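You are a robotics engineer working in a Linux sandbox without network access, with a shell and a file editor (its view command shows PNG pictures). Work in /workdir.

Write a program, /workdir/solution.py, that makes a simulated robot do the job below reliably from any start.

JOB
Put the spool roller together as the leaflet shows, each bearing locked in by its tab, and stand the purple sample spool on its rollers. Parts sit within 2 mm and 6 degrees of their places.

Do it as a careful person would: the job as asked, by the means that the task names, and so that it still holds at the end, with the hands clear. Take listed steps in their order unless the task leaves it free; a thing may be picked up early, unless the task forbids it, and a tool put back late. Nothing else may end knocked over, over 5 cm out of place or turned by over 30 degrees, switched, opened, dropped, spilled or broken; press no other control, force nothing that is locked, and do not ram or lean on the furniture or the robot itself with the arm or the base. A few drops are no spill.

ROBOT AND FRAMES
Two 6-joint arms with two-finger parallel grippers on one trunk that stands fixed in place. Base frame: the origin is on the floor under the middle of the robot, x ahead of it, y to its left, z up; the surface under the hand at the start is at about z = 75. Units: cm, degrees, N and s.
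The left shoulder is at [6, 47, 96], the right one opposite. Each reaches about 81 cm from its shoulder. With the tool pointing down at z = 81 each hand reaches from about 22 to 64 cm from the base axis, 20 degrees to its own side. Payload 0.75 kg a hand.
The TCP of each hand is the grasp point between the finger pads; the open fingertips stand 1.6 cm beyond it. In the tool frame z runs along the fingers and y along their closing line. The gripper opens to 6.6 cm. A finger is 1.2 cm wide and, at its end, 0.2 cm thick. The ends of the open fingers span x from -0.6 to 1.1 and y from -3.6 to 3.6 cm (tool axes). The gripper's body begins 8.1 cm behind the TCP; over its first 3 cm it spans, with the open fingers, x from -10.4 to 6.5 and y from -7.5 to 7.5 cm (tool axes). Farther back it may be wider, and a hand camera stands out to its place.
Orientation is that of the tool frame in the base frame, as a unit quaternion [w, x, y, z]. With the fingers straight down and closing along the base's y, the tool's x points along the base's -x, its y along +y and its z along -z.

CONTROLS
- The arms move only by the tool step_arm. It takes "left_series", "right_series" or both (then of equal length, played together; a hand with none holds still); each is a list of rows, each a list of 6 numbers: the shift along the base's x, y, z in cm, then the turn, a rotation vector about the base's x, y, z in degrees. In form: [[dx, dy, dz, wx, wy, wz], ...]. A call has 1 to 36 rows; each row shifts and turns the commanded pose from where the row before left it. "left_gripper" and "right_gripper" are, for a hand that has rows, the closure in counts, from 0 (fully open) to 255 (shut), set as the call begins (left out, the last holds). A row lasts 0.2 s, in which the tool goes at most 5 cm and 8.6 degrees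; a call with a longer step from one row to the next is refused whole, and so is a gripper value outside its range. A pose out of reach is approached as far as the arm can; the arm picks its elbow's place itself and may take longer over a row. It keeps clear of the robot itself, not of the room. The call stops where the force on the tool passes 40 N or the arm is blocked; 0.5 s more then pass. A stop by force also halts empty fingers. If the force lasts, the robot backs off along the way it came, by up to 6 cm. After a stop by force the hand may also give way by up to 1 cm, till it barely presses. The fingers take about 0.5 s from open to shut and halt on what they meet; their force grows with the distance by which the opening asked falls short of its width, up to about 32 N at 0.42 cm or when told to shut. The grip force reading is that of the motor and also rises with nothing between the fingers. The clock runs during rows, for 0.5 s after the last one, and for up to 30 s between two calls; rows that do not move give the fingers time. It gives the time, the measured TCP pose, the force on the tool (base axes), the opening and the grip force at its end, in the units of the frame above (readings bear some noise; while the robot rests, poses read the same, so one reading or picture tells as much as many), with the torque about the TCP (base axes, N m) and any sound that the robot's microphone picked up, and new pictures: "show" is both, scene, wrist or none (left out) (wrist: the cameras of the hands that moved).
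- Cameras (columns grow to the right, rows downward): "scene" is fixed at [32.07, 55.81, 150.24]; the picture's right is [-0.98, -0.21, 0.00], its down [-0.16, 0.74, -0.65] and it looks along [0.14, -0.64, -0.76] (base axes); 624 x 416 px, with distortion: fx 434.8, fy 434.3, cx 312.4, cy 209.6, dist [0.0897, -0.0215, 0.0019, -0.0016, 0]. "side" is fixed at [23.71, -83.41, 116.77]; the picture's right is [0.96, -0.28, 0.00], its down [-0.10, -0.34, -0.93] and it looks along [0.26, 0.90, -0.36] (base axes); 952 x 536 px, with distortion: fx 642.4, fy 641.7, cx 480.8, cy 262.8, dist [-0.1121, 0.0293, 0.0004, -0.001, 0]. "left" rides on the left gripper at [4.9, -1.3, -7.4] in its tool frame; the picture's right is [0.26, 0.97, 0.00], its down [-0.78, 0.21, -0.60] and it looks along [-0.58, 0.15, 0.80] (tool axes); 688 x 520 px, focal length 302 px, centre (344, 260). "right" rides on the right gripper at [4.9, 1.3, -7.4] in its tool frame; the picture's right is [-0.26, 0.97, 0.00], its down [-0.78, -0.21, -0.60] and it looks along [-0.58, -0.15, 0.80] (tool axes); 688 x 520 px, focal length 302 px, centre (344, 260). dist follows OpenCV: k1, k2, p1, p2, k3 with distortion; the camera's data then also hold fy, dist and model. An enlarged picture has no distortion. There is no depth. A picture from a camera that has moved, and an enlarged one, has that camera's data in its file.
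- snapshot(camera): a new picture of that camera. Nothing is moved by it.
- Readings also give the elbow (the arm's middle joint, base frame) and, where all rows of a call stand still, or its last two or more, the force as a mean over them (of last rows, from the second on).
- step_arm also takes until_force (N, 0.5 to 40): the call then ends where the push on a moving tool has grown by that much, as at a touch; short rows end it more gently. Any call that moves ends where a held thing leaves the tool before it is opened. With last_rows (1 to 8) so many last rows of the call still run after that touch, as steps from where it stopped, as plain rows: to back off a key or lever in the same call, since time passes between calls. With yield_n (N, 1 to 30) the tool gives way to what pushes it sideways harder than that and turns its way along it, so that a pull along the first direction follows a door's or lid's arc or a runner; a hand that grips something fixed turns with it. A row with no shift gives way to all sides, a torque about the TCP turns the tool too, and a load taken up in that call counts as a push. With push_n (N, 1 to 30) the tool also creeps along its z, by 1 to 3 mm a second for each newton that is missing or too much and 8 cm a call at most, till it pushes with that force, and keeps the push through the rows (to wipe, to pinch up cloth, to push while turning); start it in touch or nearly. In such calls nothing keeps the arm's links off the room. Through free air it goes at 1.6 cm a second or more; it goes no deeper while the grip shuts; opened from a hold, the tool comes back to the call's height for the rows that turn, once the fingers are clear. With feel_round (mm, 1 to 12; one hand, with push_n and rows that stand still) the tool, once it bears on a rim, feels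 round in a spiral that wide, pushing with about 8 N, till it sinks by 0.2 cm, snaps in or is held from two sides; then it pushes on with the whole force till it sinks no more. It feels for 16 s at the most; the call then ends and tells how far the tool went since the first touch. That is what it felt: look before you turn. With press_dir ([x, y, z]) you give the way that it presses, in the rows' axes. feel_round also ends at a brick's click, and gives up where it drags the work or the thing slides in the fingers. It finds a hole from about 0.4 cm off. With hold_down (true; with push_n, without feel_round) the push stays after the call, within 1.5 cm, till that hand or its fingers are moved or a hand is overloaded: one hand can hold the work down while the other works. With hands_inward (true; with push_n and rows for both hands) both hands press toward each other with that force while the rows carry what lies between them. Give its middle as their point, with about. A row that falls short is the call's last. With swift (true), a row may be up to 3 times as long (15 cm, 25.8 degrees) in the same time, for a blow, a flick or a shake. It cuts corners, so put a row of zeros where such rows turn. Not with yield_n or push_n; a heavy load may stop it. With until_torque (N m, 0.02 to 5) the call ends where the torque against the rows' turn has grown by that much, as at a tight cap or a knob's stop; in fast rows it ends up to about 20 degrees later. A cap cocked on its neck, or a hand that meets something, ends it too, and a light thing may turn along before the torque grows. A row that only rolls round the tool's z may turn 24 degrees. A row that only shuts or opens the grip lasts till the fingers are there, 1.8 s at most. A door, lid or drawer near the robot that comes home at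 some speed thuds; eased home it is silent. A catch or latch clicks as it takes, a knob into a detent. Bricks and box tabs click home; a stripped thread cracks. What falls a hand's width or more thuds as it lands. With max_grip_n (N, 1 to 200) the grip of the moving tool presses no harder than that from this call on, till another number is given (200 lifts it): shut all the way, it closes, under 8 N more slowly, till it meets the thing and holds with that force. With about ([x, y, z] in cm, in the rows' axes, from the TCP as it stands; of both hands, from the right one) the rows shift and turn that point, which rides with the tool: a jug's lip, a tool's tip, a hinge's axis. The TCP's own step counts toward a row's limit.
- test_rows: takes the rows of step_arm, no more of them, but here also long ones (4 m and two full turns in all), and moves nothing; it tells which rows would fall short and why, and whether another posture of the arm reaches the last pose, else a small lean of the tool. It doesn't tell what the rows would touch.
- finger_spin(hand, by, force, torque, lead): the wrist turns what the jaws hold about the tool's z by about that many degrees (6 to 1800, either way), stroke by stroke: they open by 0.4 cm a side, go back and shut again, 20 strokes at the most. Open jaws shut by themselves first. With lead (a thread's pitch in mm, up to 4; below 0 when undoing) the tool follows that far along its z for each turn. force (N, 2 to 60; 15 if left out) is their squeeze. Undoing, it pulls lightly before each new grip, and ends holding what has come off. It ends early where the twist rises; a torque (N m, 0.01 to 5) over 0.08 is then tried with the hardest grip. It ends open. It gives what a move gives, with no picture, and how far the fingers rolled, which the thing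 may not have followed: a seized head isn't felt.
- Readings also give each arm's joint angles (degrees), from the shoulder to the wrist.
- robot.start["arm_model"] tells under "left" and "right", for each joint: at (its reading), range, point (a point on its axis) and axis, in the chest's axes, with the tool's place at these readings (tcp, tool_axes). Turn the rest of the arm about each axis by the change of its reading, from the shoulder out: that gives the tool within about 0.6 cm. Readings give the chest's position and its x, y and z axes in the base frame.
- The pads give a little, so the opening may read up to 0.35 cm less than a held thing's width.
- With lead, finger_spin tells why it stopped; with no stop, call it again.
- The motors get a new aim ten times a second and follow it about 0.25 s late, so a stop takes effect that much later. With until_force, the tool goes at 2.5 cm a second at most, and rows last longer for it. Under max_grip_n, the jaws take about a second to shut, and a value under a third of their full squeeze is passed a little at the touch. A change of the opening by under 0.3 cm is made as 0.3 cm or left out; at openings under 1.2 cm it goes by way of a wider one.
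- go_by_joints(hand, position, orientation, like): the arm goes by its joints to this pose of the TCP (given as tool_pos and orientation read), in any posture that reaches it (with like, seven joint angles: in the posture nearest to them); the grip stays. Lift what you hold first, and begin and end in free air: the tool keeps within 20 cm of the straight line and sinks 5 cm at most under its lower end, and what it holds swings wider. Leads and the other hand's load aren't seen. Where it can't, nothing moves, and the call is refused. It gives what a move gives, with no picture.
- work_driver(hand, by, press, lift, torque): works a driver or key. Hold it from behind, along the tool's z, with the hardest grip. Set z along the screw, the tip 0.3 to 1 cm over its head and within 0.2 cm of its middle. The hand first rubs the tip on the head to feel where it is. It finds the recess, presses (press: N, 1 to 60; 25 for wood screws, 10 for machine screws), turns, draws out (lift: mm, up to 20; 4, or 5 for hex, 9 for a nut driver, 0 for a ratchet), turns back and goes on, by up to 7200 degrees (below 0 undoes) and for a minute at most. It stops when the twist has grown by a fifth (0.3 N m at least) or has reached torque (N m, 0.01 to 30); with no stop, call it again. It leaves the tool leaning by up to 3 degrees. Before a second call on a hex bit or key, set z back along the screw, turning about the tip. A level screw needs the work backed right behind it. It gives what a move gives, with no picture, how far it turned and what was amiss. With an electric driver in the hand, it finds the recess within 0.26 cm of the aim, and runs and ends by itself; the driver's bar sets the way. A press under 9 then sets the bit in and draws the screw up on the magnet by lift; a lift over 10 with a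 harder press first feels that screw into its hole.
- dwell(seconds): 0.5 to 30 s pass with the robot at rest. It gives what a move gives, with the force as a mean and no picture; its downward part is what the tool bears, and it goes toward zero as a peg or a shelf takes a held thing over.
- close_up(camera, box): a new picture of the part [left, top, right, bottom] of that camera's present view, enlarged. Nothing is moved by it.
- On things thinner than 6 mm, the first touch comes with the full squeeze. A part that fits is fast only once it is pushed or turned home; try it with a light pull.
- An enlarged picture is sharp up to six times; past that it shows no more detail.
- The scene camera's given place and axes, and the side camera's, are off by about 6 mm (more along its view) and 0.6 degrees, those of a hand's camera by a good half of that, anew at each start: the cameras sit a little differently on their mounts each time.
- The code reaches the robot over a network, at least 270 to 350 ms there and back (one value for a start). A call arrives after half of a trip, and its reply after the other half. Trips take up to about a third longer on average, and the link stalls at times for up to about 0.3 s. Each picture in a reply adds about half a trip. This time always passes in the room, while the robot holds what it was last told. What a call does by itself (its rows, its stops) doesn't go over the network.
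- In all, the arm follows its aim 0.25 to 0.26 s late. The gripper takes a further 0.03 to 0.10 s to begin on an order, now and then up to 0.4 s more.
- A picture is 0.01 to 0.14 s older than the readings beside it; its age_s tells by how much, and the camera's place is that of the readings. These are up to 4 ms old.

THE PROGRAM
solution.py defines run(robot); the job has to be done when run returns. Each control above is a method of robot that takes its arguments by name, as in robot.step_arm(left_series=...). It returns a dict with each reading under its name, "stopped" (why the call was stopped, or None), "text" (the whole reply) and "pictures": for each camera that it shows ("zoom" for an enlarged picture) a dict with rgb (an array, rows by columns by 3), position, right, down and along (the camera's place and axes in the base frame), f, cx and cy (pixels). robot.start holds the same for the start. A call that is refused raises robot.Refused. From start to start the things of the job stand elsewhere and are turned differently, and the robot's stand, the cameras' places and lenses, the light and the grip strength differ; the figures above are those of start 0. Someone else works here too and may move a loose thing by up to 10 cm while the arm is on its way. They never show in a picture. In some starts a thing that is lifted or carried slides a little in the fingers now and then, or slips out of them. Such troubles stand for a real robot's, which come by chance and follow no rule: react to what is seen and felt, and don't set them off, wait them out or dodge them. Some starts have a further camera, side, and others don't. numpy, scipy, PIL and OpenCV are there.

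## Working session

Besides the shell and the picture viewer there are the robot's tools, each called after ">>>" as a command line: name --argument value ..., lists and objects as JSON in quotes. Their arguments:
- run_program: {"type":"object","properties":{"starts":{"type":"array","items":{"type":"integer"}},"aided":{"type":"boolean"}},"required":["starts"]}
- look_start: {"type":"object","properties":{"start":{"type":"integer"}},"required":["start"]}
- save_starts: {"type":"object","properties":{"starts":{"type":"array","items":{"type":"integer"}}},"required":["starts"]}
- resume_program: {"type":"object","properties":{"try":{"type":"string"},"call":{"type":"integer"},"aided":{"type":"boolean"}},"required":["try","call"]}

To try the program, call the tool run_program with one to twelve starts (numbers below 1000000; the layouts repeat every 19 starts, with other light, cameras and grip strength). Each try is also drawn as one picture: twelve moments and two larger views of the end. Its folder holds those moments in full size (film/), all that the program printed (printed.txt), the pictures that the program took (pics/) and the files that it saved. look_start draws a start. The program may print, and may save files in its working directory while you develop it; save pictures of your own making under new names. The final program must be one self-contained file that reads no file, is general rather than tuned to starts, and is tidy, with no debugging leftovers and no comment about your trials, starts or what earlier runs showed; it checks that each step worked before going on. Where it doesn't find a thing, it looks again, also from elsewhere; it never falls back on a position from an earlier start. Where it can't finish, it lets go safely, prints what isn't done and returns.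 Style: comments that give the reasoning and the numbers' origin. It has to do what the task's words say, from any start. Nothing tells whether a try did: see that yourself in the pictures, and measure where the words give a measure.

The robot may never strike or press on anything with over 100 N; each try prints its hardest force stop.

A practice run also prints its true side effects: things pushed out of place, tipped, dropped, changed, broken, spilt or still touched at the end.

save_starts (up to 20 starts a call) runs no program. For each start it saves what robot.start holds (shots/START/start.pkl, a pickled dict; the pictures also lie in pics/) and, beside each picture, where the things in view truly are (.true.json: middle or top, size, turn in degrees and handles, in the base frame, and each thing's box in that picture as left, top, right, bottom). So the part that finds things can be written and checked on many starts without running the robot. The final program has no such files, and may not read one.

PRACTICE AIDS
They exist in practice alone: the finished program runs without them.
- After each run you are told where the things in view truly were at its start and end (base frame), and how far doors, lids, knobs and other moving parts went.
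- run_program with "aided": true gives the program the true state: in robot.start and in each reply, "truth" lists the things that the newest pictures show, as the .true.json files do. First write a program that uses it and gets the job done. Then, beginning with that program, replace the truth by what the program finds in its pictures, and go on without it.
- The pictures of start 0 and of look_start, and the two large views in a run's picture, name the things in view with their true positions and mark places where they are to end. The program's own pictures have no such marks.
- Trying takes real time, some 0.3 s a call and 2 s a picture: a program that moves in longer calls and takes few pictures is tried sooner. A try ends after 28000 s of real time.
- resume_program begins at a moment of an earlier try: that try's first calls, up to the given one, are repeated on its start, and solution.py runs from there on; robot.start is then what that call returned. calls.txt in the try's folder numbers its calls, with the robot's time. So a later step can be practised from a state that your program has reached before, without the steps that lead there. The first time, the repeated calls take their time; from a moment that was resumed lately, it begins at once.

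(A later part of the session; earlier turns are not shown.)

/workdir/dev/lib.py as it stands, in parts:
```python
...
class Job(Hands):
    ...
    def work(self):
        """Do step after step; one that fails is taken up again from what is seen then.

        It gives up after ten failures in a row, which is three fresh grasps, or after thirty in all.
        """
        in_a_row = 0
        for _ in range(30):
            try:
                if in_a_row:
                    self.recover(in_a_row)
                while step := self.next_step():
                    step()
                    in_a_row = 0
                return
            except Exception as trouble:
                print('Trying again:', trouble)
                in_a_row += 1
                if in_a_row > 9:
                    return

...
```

>>> run_program --starts '[184,185,186,187,188,189,190,191,192,193,194,195]'

```text
start 184: the program ran to its end; ended at 2867 s after 1283 calls; force stops 0; side effects: none; picture: runs/049_start184/film.png
truly, at the start (base frame, cm): roller base middle [51.1, 0.0, 75.7], turned -95.0 degrees; side frame middle [47.4, 14.3, 77.9], turned 89.0 degrees; roller middle [53.8, 22.5, 76.7], turned -91.0 degrees; small bearing middle [42.5, 19.7, 76.5], turned -91.0 degrees; locking tab middle [42.1, 24.5, 77.2], turned -91.0 degrees; small bearing middle [47.5, 19.6, 76.5], turned -91.0 degrees; locking tab middle [47.6, 24.4, 77.2], turned -91.0 degrees; side frame middle [47.5, -14.4, 77.9], turned -91.0 degrees; roller middle [51.6, -27.9, 76.7], turned 134.0 degrees; small bearing middle [42.4, -19.7, 76.5], turned -91.0 degrees; locking tab middle [41.9, -24.5, 77.2], turned -91.0 degrees; small bearing middle [48.6, -17.6, 76.5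], turned -81.0 degrees; locking tab middle [44.6, -30.2, 75.9], turned -178.0 degrees; filament guide middle [47.8, 34.6, 77.7], turned -91.0 degrees; sample spool middle [47.1, -38.9, 82.0], turned 88.0 degrees; roller tray middle [47.6, 26.6, 75.6], turned -91.0 degrees
truly, at the end (base frame, cm): roller base middle [43.0, 0.2, 75.7], turned -93.0 degrees; side frame middle [43.2, 4.5, 77.9], turned 87.0 degrees; roller middle [46.0, 0.1, 78.8], turned -93.0 degrees; small bearing middle [46.2, 3.9, 78.8], turned -93.0 degrees; locking tab middle [46.2, 4.5, 80.0], turned -93.0 degrees; small bearing middle [40.2, 4.2, 78.8], turned -92.0 degrees; locking tab middle [40.2, 4.7, 80.0], turned -92.0 degrees; side frame middle [42.8, -4.1, 77.9], turned -93.0 degrees; roller middle [40.0, 0.3, 78.8], turned -92.0 degrees; small bearing middle [39.8, -3.5, 78.8], turned -93.0 degrees; locking tab middle [39.9, -4.0, 80.0], turned -93.0 degrees; locking tab middle [45.8, -4.3, 80.0], turned 87.0 degrees; filament guide middle [37.4, 0.5, 77.7], turned -93.0 degrees; sample spool middle [53.5, 6.6, 80.6], turned 12.0 degrees; roller tray middle [47.6, 28.7, 75.6], turned -88.0 degrees; spool tray middle [47.3, -26.7, 75.6], turned -91.0 degrees
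truly, parts that move: brass insert slides from 0 (shut) to 3 (open) mm: 0 at the start, 0 to 0 on the way, 0 at the end; insert press knob slides from 0 (shut) to 75 (open) mm: -0 at the start, -0 to -0 on the way, -0 at the end

start 185: the program ran to its end; ended at 3841 s after 1470 calls; force stops 0; side effects: none; picture: runs/049_start185/film.png
truly, at the start (base frame, cm): roller base middle [47.7, -10.5, 75.7], turned -87.0 degrees; side frame middle [46.3, 6.7, 77.9], turned 85.0 degrees; roller middle [53.2, 14.4, 76.7], turned -95.0 degrees; small bearing middle [41.8, 12.5, 76.5], turned -95.0 degrees; locking tab middle [41.7, 17.3, 77.2], turned -95.0 degrees; small bearing middle [46.7, 12.0, 76.5], turned -95.0 degrees; locking tab middle [47.2, 16.8, 77.2], turned -95.0 degrees; side frame middle [47.0, -23.4, 77.9], turned -89.0 degrees; roller middle [53.0, -34.2, 76.7], turned 84.0 degrees; small bearing middle [42.1, -28.8, 76.5], turned -89.0 degrees; locking tab middle [41.7, -33.6, 77.2], turned -89.0 degrees; small bearing middle [47.1, -28.7, 76.5], turned -89.0 degrees; locking tab middle [47.8, -39.5, 75.9], turned -109.0 degrees; filament guide middle [48.2, 27.0, 77.7], turned -95.0 degrees; sample spool middle [47.5, -44.5, 82.0], turned -89.0 degrees; roller tray middle [47.4, 19.0, 75.6], turned -95.0 degrees
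truly, at the end (base frame, cm): roller base middle [42.1, -10.1, 75.7], turned -92.0 degrees; side frame middle [41.9, -14.4, 77.9], turned -92.0 degrees; roller middle [39.1, -10.0, 78.8], turned -93.0 degrees; small bearing middle [39.3, -6.1, 78.8], turned -92.0 degrees; locking tab middle [45.3, -5.9, 80.0], turned 88.0 degrees; small bearing middle [45.3, -6.4, 78.8], turned -92.0 degrees; locking tab middle [39.3, -5.6, 80.0], turned -92.0 degrees; side frame middle [42.3, -5.8, 77.9], turned 88.0 degrees; roller middle [45.2, -10.2, 78.8], turned -93.0 degrees; small bearing middle [38.9, -13.8, 78.8], turned -92.0 degrees; locking tab middle [39.0, -14.3, 80.0], turned 87.0 degrees; locking tab middle [45.0, -14.6, 80.0], turned -92.0 degrees; filament guide middle [36.5, -9.8, 77.7], turned 89.0 degrees; sample spool middle [42.1, -10.2, 85.5], turned 87.0 degrees; spool tray middle [47.2, -35.7, 75.6], turned -89.0 degrees; roller tray middle [47.6, 18.9, 75.6], turned -95.0 degrees
truly, parts that move: brass insert slides from 0 (shut) to 3 (open) mm: 0 at the start, 0 to 0 on the way, 0 at the end

start 186: the program ran to its end; ended at 3290 s after 1467 calls; force stops 0; side effects: none; picture: runs/049_start186/film.png
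truly, at the start (base frame, cm): roller base middle [42.5, -10.0, 75.7], turned -90.0 degrees; side frame middle [35.5, 3.7, 77.9], turned 83.0 degrees; roller middle [42.6, 11.3, 76.7], turned -97.0 degrees; small bearing middle [31.1, 9.6, 76.5], turned -97.0 degrees; locking tab middle [31.2, 14.4, 77.2], turned -97.0 degrees; small bearing middle [36.1, 9.0, 76.5], turned -97.0 degrees; locking tab middle [36.7, 13.8, 77.2], turned -97.0 degrees; side frame middle [36.1, -23.8, 77.9], turned -87.0 degrees; roller middle [42.7, -31.8, 76.7], turned -87.0 degrees; small bearing middle [31.4, -29.4, 76.5], turned -87.0 degrees; locking tab middle [31.1, -34.2, 77.2], turned -87.0 degrees; small bearing middle [39.0, -30.0, 76.5], turned 118.0 degrees; locking tab middle [39.1, -36.4, 75.9], turned 150.0 degrees; filament guide middle [37.8, 23.9, 77.7], turned -97.0 degrees; sample spool middle [37.3, -44.9, 82.0], turned -87.0 degrees; roller tray middle [36.9, 16.0, 75.6], turned -97.0 degrees
truly, at the end (base frame, cm): roller base middle [33.3, -8.7, 75.7], turned -91.0 degrees; side frame middle [33.3, -4.4, 77.9], turned 89.0 degrees; roller middle [30.3, -8.6, 78.8], turned 90.0 degrees; small bearing middle [36.3, -4.9, 78.8], turned 89.0 degrees; locking tab middle [36.3, -4.4, 80.0], turned -91.0 degrees; small bearing middle [30.3, -4.8, 78.8], turned -91.0 degrees; locking tab middle [30.3, -4.3, 80.0], turned -91.0 degrees; side frame middle [33.3, -13.0, 77.9], turned -91.0 degrees; roller middle [36.3, -8.7, 78.8], turned 89.0 degrees; small bearing middle [30.3, -12.5, 78.8], turned 89.0 degrees; locking tab middle [30.3, -13.0, 80.0], turned 89.0 degrees; small bearing middle [36.3, -12.5, 78.8], turned 89.0 degrees; locking tab middle [36.3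, -13.1, 80.0], turned -91.0 degrees; filament guide middle [27.7, -8.6, 77.7], turned -91.0 degrees; sample spool middle [35.3, -27.3, 78.5], turned 93.0 degrees; spool tray middle [37.0, -37.4, 75.6], turned -87.0 degrees
truly, parts that move: brass insert slides from 0 (shut) to 3 (open) mm: 0 at the start, 0 to 0 on the way, 0 at the end

start 187: the program ran to its end; ended at 2289 s after 1051 calls; force stops 0; side effects: none; picture: runs/049_start187/film.png
truly, at the start (base frame, cm): roller base middle [55.9, -4.4, 75.7], turned -86.0 degrees; side frame middle [48.3, 9.0, 77.9], turned 95.0 degrees; roller middle [53.8, 17.9, 76.7], turned -85.0 degrees; small bearing middle [42.9, 13.9, 76.5], turned -85.0 degrees; locking tab middle [42.0, 18.6, 77.2], turned -85.0 degrees; small bearing middle [47.9, 14.3, 76.5], turned -85.0 degrees; locking tab middle [47.5, 19.1, 77.2], turned -85.0 degrees; side frame middle [47.3, -19.0, 77.9], turned -89.0 degrees; roller middle [53.7, -27.3, 76.7], turned -89.0 degrees; small bearing middle [42.4, -24.5, 76.5], turned -89.0 degrees; locking tab middle [42.0, -29.3, 77.2], turned -89.0 degrees; small bearing middle [47.4, -24.4, 76.5], turned -89.0 degrees; locking tab middle [45.1, -33.9, 75.9], turned 97.0 degrees; filament guide middle [46.6, 29.3, 77.7], turned -85.0 degrees; sample spool middle [47.8, -40.2, 82.0], turned -89.0 degrees; spool tray middle [47.5, -31.4, 75.6], turned -89.0 degrees
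truly, at the end (base frame, cm): roller base middle [43.3, -3.3, 75.7], turned -90.0 degrees; side frame middle [43.3, 1.0, 77.9], turned 90.0 degrees; roller middle [46.3, -3.2, 78.8], turned -89.0 degrees; small bearing middle [46.3, 0.6, 78.8], turned -90.0 degrees; locking tab middle [46.3, 1.1, 80.0], turned -90.0 degrees; small bearing middle [40.2, 0.5, 78.8], turned -90.0 degrees; locking tab middle [40.3, 1.1, 80.0], turned -90.0 degrees; side frame middle [43.3, -7.6, 77.9], turned -90.0 degrees; roller middle [40.2, -3.3, 78.8], turned -89.0 degrees; small bearing middle [46.3, -7.2, 78.8], turned 91.0 degrees; locking tab middle [40.4, -7.7, 80.0], turned -90.0 degrees; small bearing middle [40.3, -7.2, 78.8], turned 90.0 degrees; locking tab middle [46.3, -7.7, 80.0], turned -90.0 degrees; filament guide middle [37.7, -3.3, 77.7], turned 92.0 degrees; sample spool middle [43.2, -3.2, 85.6], turned 90.0 degrees; spool tray middle [47.5, -31.4, 75.6], turned -89.0 degrees

start 188: the program ran to its end; ended at 2023 s after 912 calls; force stops 0; side effects: none; picture: runs/049_start188/film.png
truly, at the start (base frame, cm): roller base middle [35.5, -9.6, 75.7], turned -169.0 degrees; side frame middle [37.3, 5.9, 77.9], turned 96.0 degrees; roller middle [42.6, 14.8, 76.7], turned -84.0 degrees; small bearing middle [31.7, 10.6, 76.5], turned -84.0 degrees; locking tab middle [30.7, 15.3, 77.2], turned -84.0 degrees; small bearing middle [36.7, 11.2, 76.5], turned -84.0 degrees; locking tab middle [36.2, 15.9, 77.2], turned -84.0 degrees; side frame middle [38.2, -25.1, 77.9], turned -91.0 degrees; roller middle [44.2, -33.5, 76.7], turned -91.0 degrees; small bearing middle [33.1, -30.3, 76.5], turned -91.0 degrees; locking tab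 middle [32.5, -35.1, 77.2], turned -91.0 degrees; small bearing middle [37.4, -33.6, 76.5], turned 167.0 degrees; locking tab middle [38.0, -35.2, 77.2], turned -91.0 degrees; filament guide middle [35.1, 26.1, 77.7], turned -84.0 degrees; sample spool middle [37.8, -46.2, 82.0], turned -91.0 degrees; roller tray middle [36.0, 18.1, 75.6], turned -84.0 degrees
truly, at the end (base frame, cm): roller base middle [34.8, -8.3, 75.7], turned -90.0 degrees; side frame middle [34.8, -12.6, 77.9], turned -90.0 degrees; roller middle [31.7, -8.4, 78.8], turned -90.0 degrees; small bearing middle [31.7, -4.5, 78.8], turned 90.0 degrees; locking tab middle [37.7, -3.9, 80.0], turned -90.0 degrees; small bearing middle [37.7, -4.5, 78.8], turned 90.0 degrees; locking tab middle [31.8, -4.0, 80.0], turned -90.0 degrees; side frame middle [34.7, -4.0, 77.9], turned 90.0 degrees; roller middle [37.8, -8.4, 78.8], turned 90.0 degrees; small bearing middle [31.8, -12.2, 78.8], turned 90.0 degrees; locking tab middle [31.8, -12.8, 80.0], turned -90.0 degrees; small bearing middle [37.8, -12.2, 78.8], turned 90.0 degrees; locking tab middle [37.8, -12.7, 80.0], turned 90.0 degrees; filament guide middle [29.1, -8.3, 77.7], turned -90.0 degrees; sample spool middle [34.7, -8.4, 85.5], turned -90.0 degrees; spool tray middle [37.9, -37.4, 75.6], turned -91.0 degrees

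start 189: the program ran to its end; ended at 2712 s after 901 calls; force stops 0; side effects: none; picture: runs/049_start189/film.png
truly, at the start (base frame, cm): roller base middle [39.0, 0.0, 75.7], turned -92.0 degrees; side frame middle [33.1, 14.8, 77.9], turned 96.0 degrees; roller middle [38.3, 23.8, 76.7], turned -84.0 degrees; small bearing middle [27.5, 19.5, 76.5], turned -84.0 degrees; locking tab middle [26.5, 24.3, 77.2], turned -84.0 degrees; small bearing middle [32.5, 20.1, 76.5], turned -84.0 degrees; locking tab middle [31.9, 24.9, 77.2], turned -84.0 degrees; side frame middle [32.0, -14.8, 77.9], turned -89.0 degrees; roller middle [38.4, -23.0, 76.7], turned -89.0 degrees; small bearing middle [27.1, -20.2, 76.5], turned -89.0 degrees; locking tab middle [26.7, -25.0, 77.2], turned -89.0 degrees; small bearing middle [35.3, -19.4, 76.5], turned -178.0 degrees; locking tab middle [33.7, -30.4, 75.9], turned 89.0 degrees; filament guide middle [30.8, 35.0, 77.7], turned -84.0 degrees; sample spool middle [32.5, -35.9, 82.0], turned -89.0 degrees; roller tray middle [31.7, 27.1, 75.6], turned -84.0 degrees
truly, at the end (base frame, cm): roller base middle [34.1, 0.3, 75.7], turned -90.0 degrees; side frame middle [34.1, 4.6, 77.9], turned 90.0 degrees; roller middle [34.4, 6.6, 78.7], turned -102.0 degrees; small bearing middle [27.4, 19.5, 76.5], turned -84.0 degrees; locking tab middle [26.3, 24.2, 77.2], turned -84.0 degrees; small bearing middle [32.3, 20.1, 76.5], turned -84.0 degrees; locking tab middle [31.8, 24.8, 77.2], turned -84.0 degrees; side frame middle [34.1, -4.0, 77.9], turned -90.0 degrees; roller middle [37.1, 0.3, 78.8], turned 90.0 degrees; small bearing middle [27.1, -20.2, 76.5], turned -89.0 degrees; locking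 tab middle [26.7, -25.0, 77.2], turned -89.0 degrees; small bearing middle [35.3, -19.4, 76.5], turned -178.0 degrees; locking tab middle [33.7, -30.4, 75.9], turned 89.0 degrees; filament guide middle [30.8, 35.0, 77.7], turned -84.0 degrees; sample spool middle [32.5, -35.9, 82.0], turned -89.0 degrees; spool tray middle [32.3, -27.1, 75.6], turned -89.0 degrees
truly, parts that move: insert press knob slides from 0 (shut) to 75 (open) mm: -0 at the start, -0 to -0 on the way, -0 at the end; brass insert slides from 0 (shut) to 3 (open) mm: 0 at the start, 0 to 0 on the way, 0 at the end

start 190: the program ran to its end; ended at 3153 s after 1606 calls; force stops 0; side effects: none; picture: runs/049_start190/film.png
truly, at the start (base frame, cm): roller base middle [52.6, -4.0, 75.7], turned -78.0 degrees; side frame middle [47.2, 10.9, 77.9], turned 91.0 degrees; roller middle [53.2, 19.4, 76.7], turned -89.0 degrees; small bearing middle [42.0, 16.1, 76.5], turned -89.0 degrees; locking tab middle [41.4, 20.9, 77.2], turned -89.0 degrees; small bearing middle [47.0, 16.3, 76.5], turned -89.0 degrees; locking tab middle [46.9, 21.1, 77.2], turned -89.0 degrees; side frame middle [46.5, -18.5, 77.9], turned -93.0 degrees; roller middle [53.3, -31.1, 76.7], turned -123.0 degrees; small bearing middle [42.8, -22.0, 76.5], turned -51.0 degrees; locking tab middle [42.3, -33.4, 75.9], turned 32.0 degrees; small bearing middle [46.3, -23.8, 76.5], turned -93.0 degrees; locking tab middle [46.4, -33.1, 75.9], turned -10.0 degrees; filament guide middle [46.7, 31.3, 77.7], turned -89.0 degrees; sample spool middle [45.5, -39.6, 82.0], turned -93.0 degrees; roller tray middle [46.9, 23.3, 75.6], turned -89.0 degrees
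truly, at the end (base frame, cm): roller base middle [42.9, -2.4, 75.7], turned 90.0 degrees; side frame middle [42.9, -6.7, 77.9], turned -90.0 degrees; roller middle [45.9, -2.4, 78.8], turned -90.0 degrees; small bearing middle [40.0, 1.5, 78.8], turned -90.0 degrees; locking tab middle [46.0, 2.0, 80.0], turned -90.0 degrees; small bearing middle [46.0, 1.5, 78.8], turned -90.0 degrees; locking tab middle [40.0, 2.0, 80.0], turned -90.0 degrees; side frame middle [43.0, 1.9, 77.9], turned 90.0 degrees; roller middle [39.9, -2.4, 78.8], turned 90.0 degrees; locking tab middle [39.9, -6.8, 80.0], turned 90.0 degrees; locking tab middle [45.9, -6.7, 80.0], turned 90.0 degrees; filament guide middle [53.1, 25.6, 77.7], turned 148.0 degrees; sample spool middle [45.6, -39.6, 82.0], turned -93.0 degrees; spool tray middle [45.9, -30.8, 75.6], turned -93.0 degrees; roller tray middle [47.0, 23.3, 75.6], turned -89.0 degrees; red lead middle [48.3, -57.0, 75.2]
truly, parts that move: brass insert slides from 0 (shut) to 3 (open) mm: 0 at the start, 0 to 0 on the way, 0 at the end

start 191: the program ran to its end; ended at 3485 s after 1470 calls; force stops 0; side effects: none; picture: runs/049_start191/film.png
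truly, at the start (base frame, cm): roller base middle [55.2, 6.9, 75.7], turned 79.0 degrees; side frame middle [45.3, 22.1, 77.9], turned 88.0 degrees; roller middle [51.8, 30.2, 76.7], turned -92.0 degrees; small bearing middle [40.5, 27.6, 76.5], turned -92.0 degrees; locking tab middle [40.2, 32.4, 77.2], turned -92.0 degrees; small bearing middle [45.5, 27.4, 76.5], turned -92.0 degrees; locking tab middle [45.7, 32.2, 77.2], turned -92.0 degrees; side frame middle [46.4, -9.5, 77.9], turned -86.0 degrees; roller middle [53.1, -17.5, 76.7], turned -86.0 degrees; small bearing middle [41.7, -15.2, 76.5], turned -86.0 degrees; locking tab middle [41.6, -20.0, 77.2], turned -86.0 degrees; small bearing middle [45.7, -16.8, 76.5], turned 98.0 degrees; locking tab middle [48.8, -24.0, 75.9], turned -21.0 degrees; filament guide middle [46.0, 42.4, 77.7], turned -92.0 degrees; sample spool middle [47.9, -30.6, 82.0], turned -86.0 degrees; roller tray middle [45.7, 34.4, 75.6], turned -92.0 degrees
truly, at the end (base frame, cm): roller base middle [42.5, 4.9, 75.7], turned 89.0 degrees; side frame middle [42.5, 9.2, 77.9], turned 89.0 degrees; roller middle [45.5, 4.8, 78.8], turned -91.0 degrees; small bearing middle [39.5, 8.8, 78.8], turned 89.0 degrees; locking tab middle [45.5, 9.3, 80.0], turned -91.0 degrees; small bearing middle [45.5, 8.7, 78.8], turned -91.0 degrees; locking tab middle [39.5, 9.3, 80.0], turned -91.0 degrees; side frame middle [42.4, 0.6, 77.9], turned -91.0 degrees; roller middle [39.5, 5.0, 78.8], turned 89.0 degrees; small bearing middle [45.4, 1.0, 78.8], turned 89.0 degrees; locking tab middle [39.4, 0.6, 80.0], turned -91.0 degrees; small bearing middle [39.4, 1.1, 78.8], turned -91.0 degrees; locking tab middle [45.4, 0.5, 80.0], turned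 -91.0 degrees; filament guide middle [48.1, 4.8, 77.7], turned -91.0 degrees; sample spool middle [45.3, 25.6, 78.4], turned -91.0 degrees; roller tray middle [45.8, 34.7, 75.6], turned -91.0 degrees
truly, parts that move: brass insert slides from 0 (shut) to 3 (open) mm: 0 at the start, 0 to 0 on the way, 0 at the end

start 192: the program ran to its end; ended at 2997 s after 1360 calls; force stops 0; side effects: none; picture: runs/049_start192/film.png
truly, at the start (base frame, cm): roller base middle [62.9, -7.7, 75.7], turned -74.0 degrees; side frame middle [49.7, 8.3, 77.9], turned 90.0 degrees; roller middle [55.9, 16.6, 76.7], turned -90.0 degrees; small bearing middle [44.7, 13.7, 76.5], turned -90.0 degrees; locking tab middle [44.2, 18.5, 77.2], turned -90.0 degrees; small bearing middle [49.7, 13.6, 76.5], turned -90.0 degrees; locking tab middle [49.7, 18.4, 77.2], turned -90.0 degrees; side frame middle [52.9, -23.8, 77.9], turned -93.0 degrees; roller middle [58.7, -32.4, 76.7], turned -93.0 degrees; small bearing middle [47.7, -28.9, 76.5], turned -93.0 degrees; locking tab middle [47.0, -33.7, 77.2], turned -93.0 degrees; small bearing middle [54.2, -30.9, 76.5], turned 57.0 degrees; locking tab middle [50.7, -39.4, 75.9], turned -27.0 degrees; filament guide middle [49.7, 28.6, 77.7], turned -90.0 degrees; sample spool middle [52.1, -44.9, 82.0], turned -93.0 degrees; roller tray middle [49.7, 20.6, 75.6], turned -90.0 degrees
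truly, at the end (base frame, cm): roller base middle [45.7, -5.9, 75.7], turned -91.0 degrees; side frame middle [45.7, -1.5, 77.9], turned 89.0 degrees; roller middle [48.6, -5.9, 78.8], turned -91.0 degrees; small bearing middle [42.7, -1.9, 78.8], turned -91.0 degrees; locking tab middle [48.8, -1.4, 80.0], turned -91.0 degrees; small bearing middle [48.7, -1.9, 78.8], turned -91.0 degrees; locking tab middle [42.7, -1.3, 80.0], turned -91.0 degrees; side frame middle [45.6, -10.2, 77.9], turned -91.0 degrees; roller middle [42.7, -5.9, 78.8], turned 89.0 degrees; locking tab middle [42.6, -10.3, 80.0], turned -91.0 degrees; small bearing middle [48.6, -9.8, 78.8], turned -91.0 degrees; locking tab middle [48.6, -10.3, 80.0], turned 89.0 degrees; filament guide middle [40.1, -5.9, 77.7], turned 87.0 degrees; sample spool middle [50.4, -0.6, 80.9], turned 27.0 degrees; spool tray middle [52.3, -36.1, 75.6], turned -92.0 degrees; roller tray middle [49.6, 20.7, 75.6], turned -90.0 degrees
truly, parts that move: brass insert slides from 0 (shut) to 3 (open) mm: 0 at the start, 0 to 0 on the way, 0 at the end

start 193: the program ran to its end; ended at 2166 s after 1035 calls; force stops 0; side effects: none; picture: runs/049_start193/film.png
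truly, at the start (base frame, cm): roller base middle [36.0, -3.9, 75.7], turned -88.0 degrees; side frame middle [32.6, 10.0, 77.9], turned 94.0 degrees; roller middle [38.1, 18.7, 76.7], turned -86.0 degrees; small bearing middle [27.2, 14.9, 76.5], turned -86.0 degrees; locking tab middle [26.3, 19.7, 77.2], turned -86.0 degrees; small bearing middle [32.2, 15.3, 76.5], turned -86.0 degrees; locking tab middle [31.8, 20.1, 77.2], turned -86.0 degrees; side frame middle [31.8, -19.2, 77.9], turned -90.0 degrees; roller middle [38.3, -26.5, 76.7], turned -177.0 degrees; small bearing middle [26.8, -24.5, 76.5], turned -90.0 degrees; locking tab middle [26.3, -29.3, 77.2], turned -90.0 degrees; small bearing middle [31.0, -22.9, 76.5], turned 93.0 degrees; locking tab middle [35.0, -34.5, 75.9], turned -26.0 degrees; filament guide middle [31.1, 30.2, 77.7], turned -86.0 degrees; sample spool middle [31.9, -40.3, 82.0], turned -90.0 degrees; spool tray middle [31.8, -31.5, 75.6], turned -90.0 degrees
truly, at the end (base frame, cm): roller base middle [35.7, -4.5, 75.7], turned -86.0 degrees; side frame middle [35.4, -0.2, 77.9], turned 94.0 degrees; roller middle [38.8, -4.2, 78.8], turned -86.0 degrees; small bearing middle [38.5, -0.4, 78.8], turned -86.0 degrees; locking tab middle [38.5, 0.1, 80.0], turned -86.0 degrees; small bearing middle [32.5, -0.8, 78.8], turned 94.0 degrees; locking tab middle [39.0, -8.6, 80.0], turned 94.0 degrees; side frame middle [36.1, -8.7, 77.9], turned -86.0 degrees; roller middle [32.7, -4.7, 78.8], turned 94.0 degrees; small bearing middle [33.0, -8.5, 78.8], turned 94.0 degrees; locking tab middle [33.1, -9.1, 80.0], turned -86.0 degrees; small bearing middle [39.0, -8.1, 78.8], turned -86.0 degrees; locking tab middle [32.5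, -0.3, 80.0], turned 94.0 degrees; filament guide middle [30.1, -4.9, 77.7], turned 94.0 degrees; sample spool middle [35.8, -4.5, 85.5], turned 94.0 degrees; spool tray middle [31.9, -31.5, 75.6], turned -90.0 degrees
truly, parts that move: brass insert slides from 0 (shut) to 3 (open) mm: 0 at the start, 0 to 0 on the way, 0 at the end

start 194: the program ran to its end; ended at 3702 s after 1468 calls; force stops 0; side effects: none; picture: runs/049_start194/film.png
truly, at the start (base frame, cm): roller base middle [45.1, -7.2, 75.7], turned 81.0 degrees; side frame middle [45.9, 6.6, 77.9], turned 93.0 degrees; roller middle [51.7, 15.3, 76.7], turned -87.0 degrees; small bearing middle [40.7, 11.7, 76.5], turned -87.0 degrees; locking tab middle [39.9, 16.5, 77.2], turned -87.0 degrees; small bearing middle [45.7, 12.0, 76.5], turned -87.0 degrees; locking tab middle [45.4, 16.8, 77.2], turned -87.0 degrees; side frame middle [48.1, -25.0, 77.9], turned -93.0 degrees; roller middle [55.9, -32.1, 76.7], turned -83.0 degrees; small bearing middle [42.8, -30.1, 76.5], turned -93.0 degrees; locking tab middle [41.5, -38.6, 75.9], turned -63.0 degrees; small bearing middle [49.7, -33.0, 76.5], turned -144.0 degrees; locking tab middle [46.3, -39.2, 75.9], turned 132.0 degrees; filament guide middle [44.9, 27.0, 77.7], turned -87.0 degrees; sample spool middle [47.0, -46.1, 82.0], turned -93.0 degrees; roller tray middle [45.3, 19.0, 75.6], turned -87.0 degrees
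truly, at the end (base frame, cm): roller base middle [43.0, -7.8, 75.7], turned -90.0 degrees; side frame middle [43.0, -3.5, 77.9], turned 90.0 degrees; roller middle [40.0, -7.8, 78.8], turned -90.0 degrees; small bearing middle [40.0, -4.0, 78.8], turned -90.0 degrees; locking tab middle [40.0, -3.4, 80.0], turned 90.0 degrees; small bearing middle [46.1, -4.0, 78.8], turned -90.0 degrees; locking tab middle [46.0, -3.4, 80.0], turned -90.0 degrees; side frame middle [43.0, -12.1, 77.9], turned -90.0 degrees; roller middle [46.1, -7.8, 78.8], turned 90.0 degrees; small bearing middle [40.0, -11.6, 78.8], turned 90.0 degrees; locking tab middle [46.0, -12.2, 80.0], turned 90.0 degrees; small bearing middle [46.0, -11.7, 78.8], turned 90.0 degrees; locking tab middle [40.0, -12.1, 80.0], turned 90.0 degrees; filament guide middle [37.4, -7.8, 77.7], turned -90.0 degrees; sample spool middle [43.0, -7.7, 85.6], turned 90.0 degrees; spool tray middle [47.2, -37.6, 75.6], turned -93.0 degrees

start 195: the program ran to its end; ended at 1593 s after 741 calls; force stops 0; side effects: none; picture: runs/049_start195/film.png
truly, at the start (base frame, cm): roller base middle [41.5, -13.9, 75.7], turned -107.0 degrees; side frame middle [43.7, 0.8, 77.9], turned 89.0 degrees; roller middle [50.0, 9.0, 76.7], turned -91.0 degrees; small bearing middle [38.7, 6.2, 76.5], turned -91.0 degrees; locking tab middle [38.4, 11.0, 77.2], turned -91.0 degrees; small bearing middle [43.7, 6.1, 76.5], turned -91.0 degrees; locking tab middle [43.9, 10.9, 77.2], turned -91.0 degrees; side frame middle [41.0, -29.1, 77.9], turned -87.0 degrees; roller middle [47.6, -37.2, 76.7], turned -87.0 degrees; small bearing middle [36.2, -34.7, 76.5], turned -87.0 degrees; locking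 tab middle [36.0, -39.5, 77.2], turned -87.0 degrees; small bearing middle [41.2, -34.4, 76.5], turned -87.0 degrees; locking tab middle [41.5, -39.2, 77.2], turned -87.0 degrees; filament guide middle [44.1, 21.1, 77.7], turned -91.0 degrees; sample spool middle [42.1, -50.2, 82.0], turned -87.0 degrees; roller tray middle [43.9, 13.1, 75.6], turned -91.0 degrees
truly, at the end (base frame, cm): roller base middle [37.8, -12.3, 75.7], turned -84.0 degrees; side frame middle [38.3, -16.6, 77.9], turned -84.0 degrees; roller middle [40.8, -11.9, 78.8], turned -84.0 degrees; small bearing middle [41.2, -15.9, 78.8], turned -84.0 degrees; locking tab middle [40.3, -7.6, 80.0], turned -84.0 degrees; small bearing middle [40.3, -8.1, 78.8], turned -85.0 degrees; locking tab middle [34.3, -8.2, 80.0], turned -84.0 degrees; side frame middle [37.3, -8.0, 77.9], turned 96.0 degrees; roller middle [34.8, -12.6, 78.8], turned 96.0 degrees; small bearing middle [34.4, -8.7, 78.8], turned -84.0 degrees; locking tab middle [42.5, -27.4, 76.2], turned 92.0 degrees; locking tab middle [35.3, -17.0, 80.0], turned 96.0 degrees; filament guide middle [43.9, 21.1, 77.7], turned -91.0 degrees; sample spool middle [42.3, -50.2, 82.0], turned -88.0 degrees; spool tray middle [42.0, -41.4, 75.6], turned -88.0 degrees; roller tray middle [43.7, 13.1, 75.6], turned -91.0 degrees
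```

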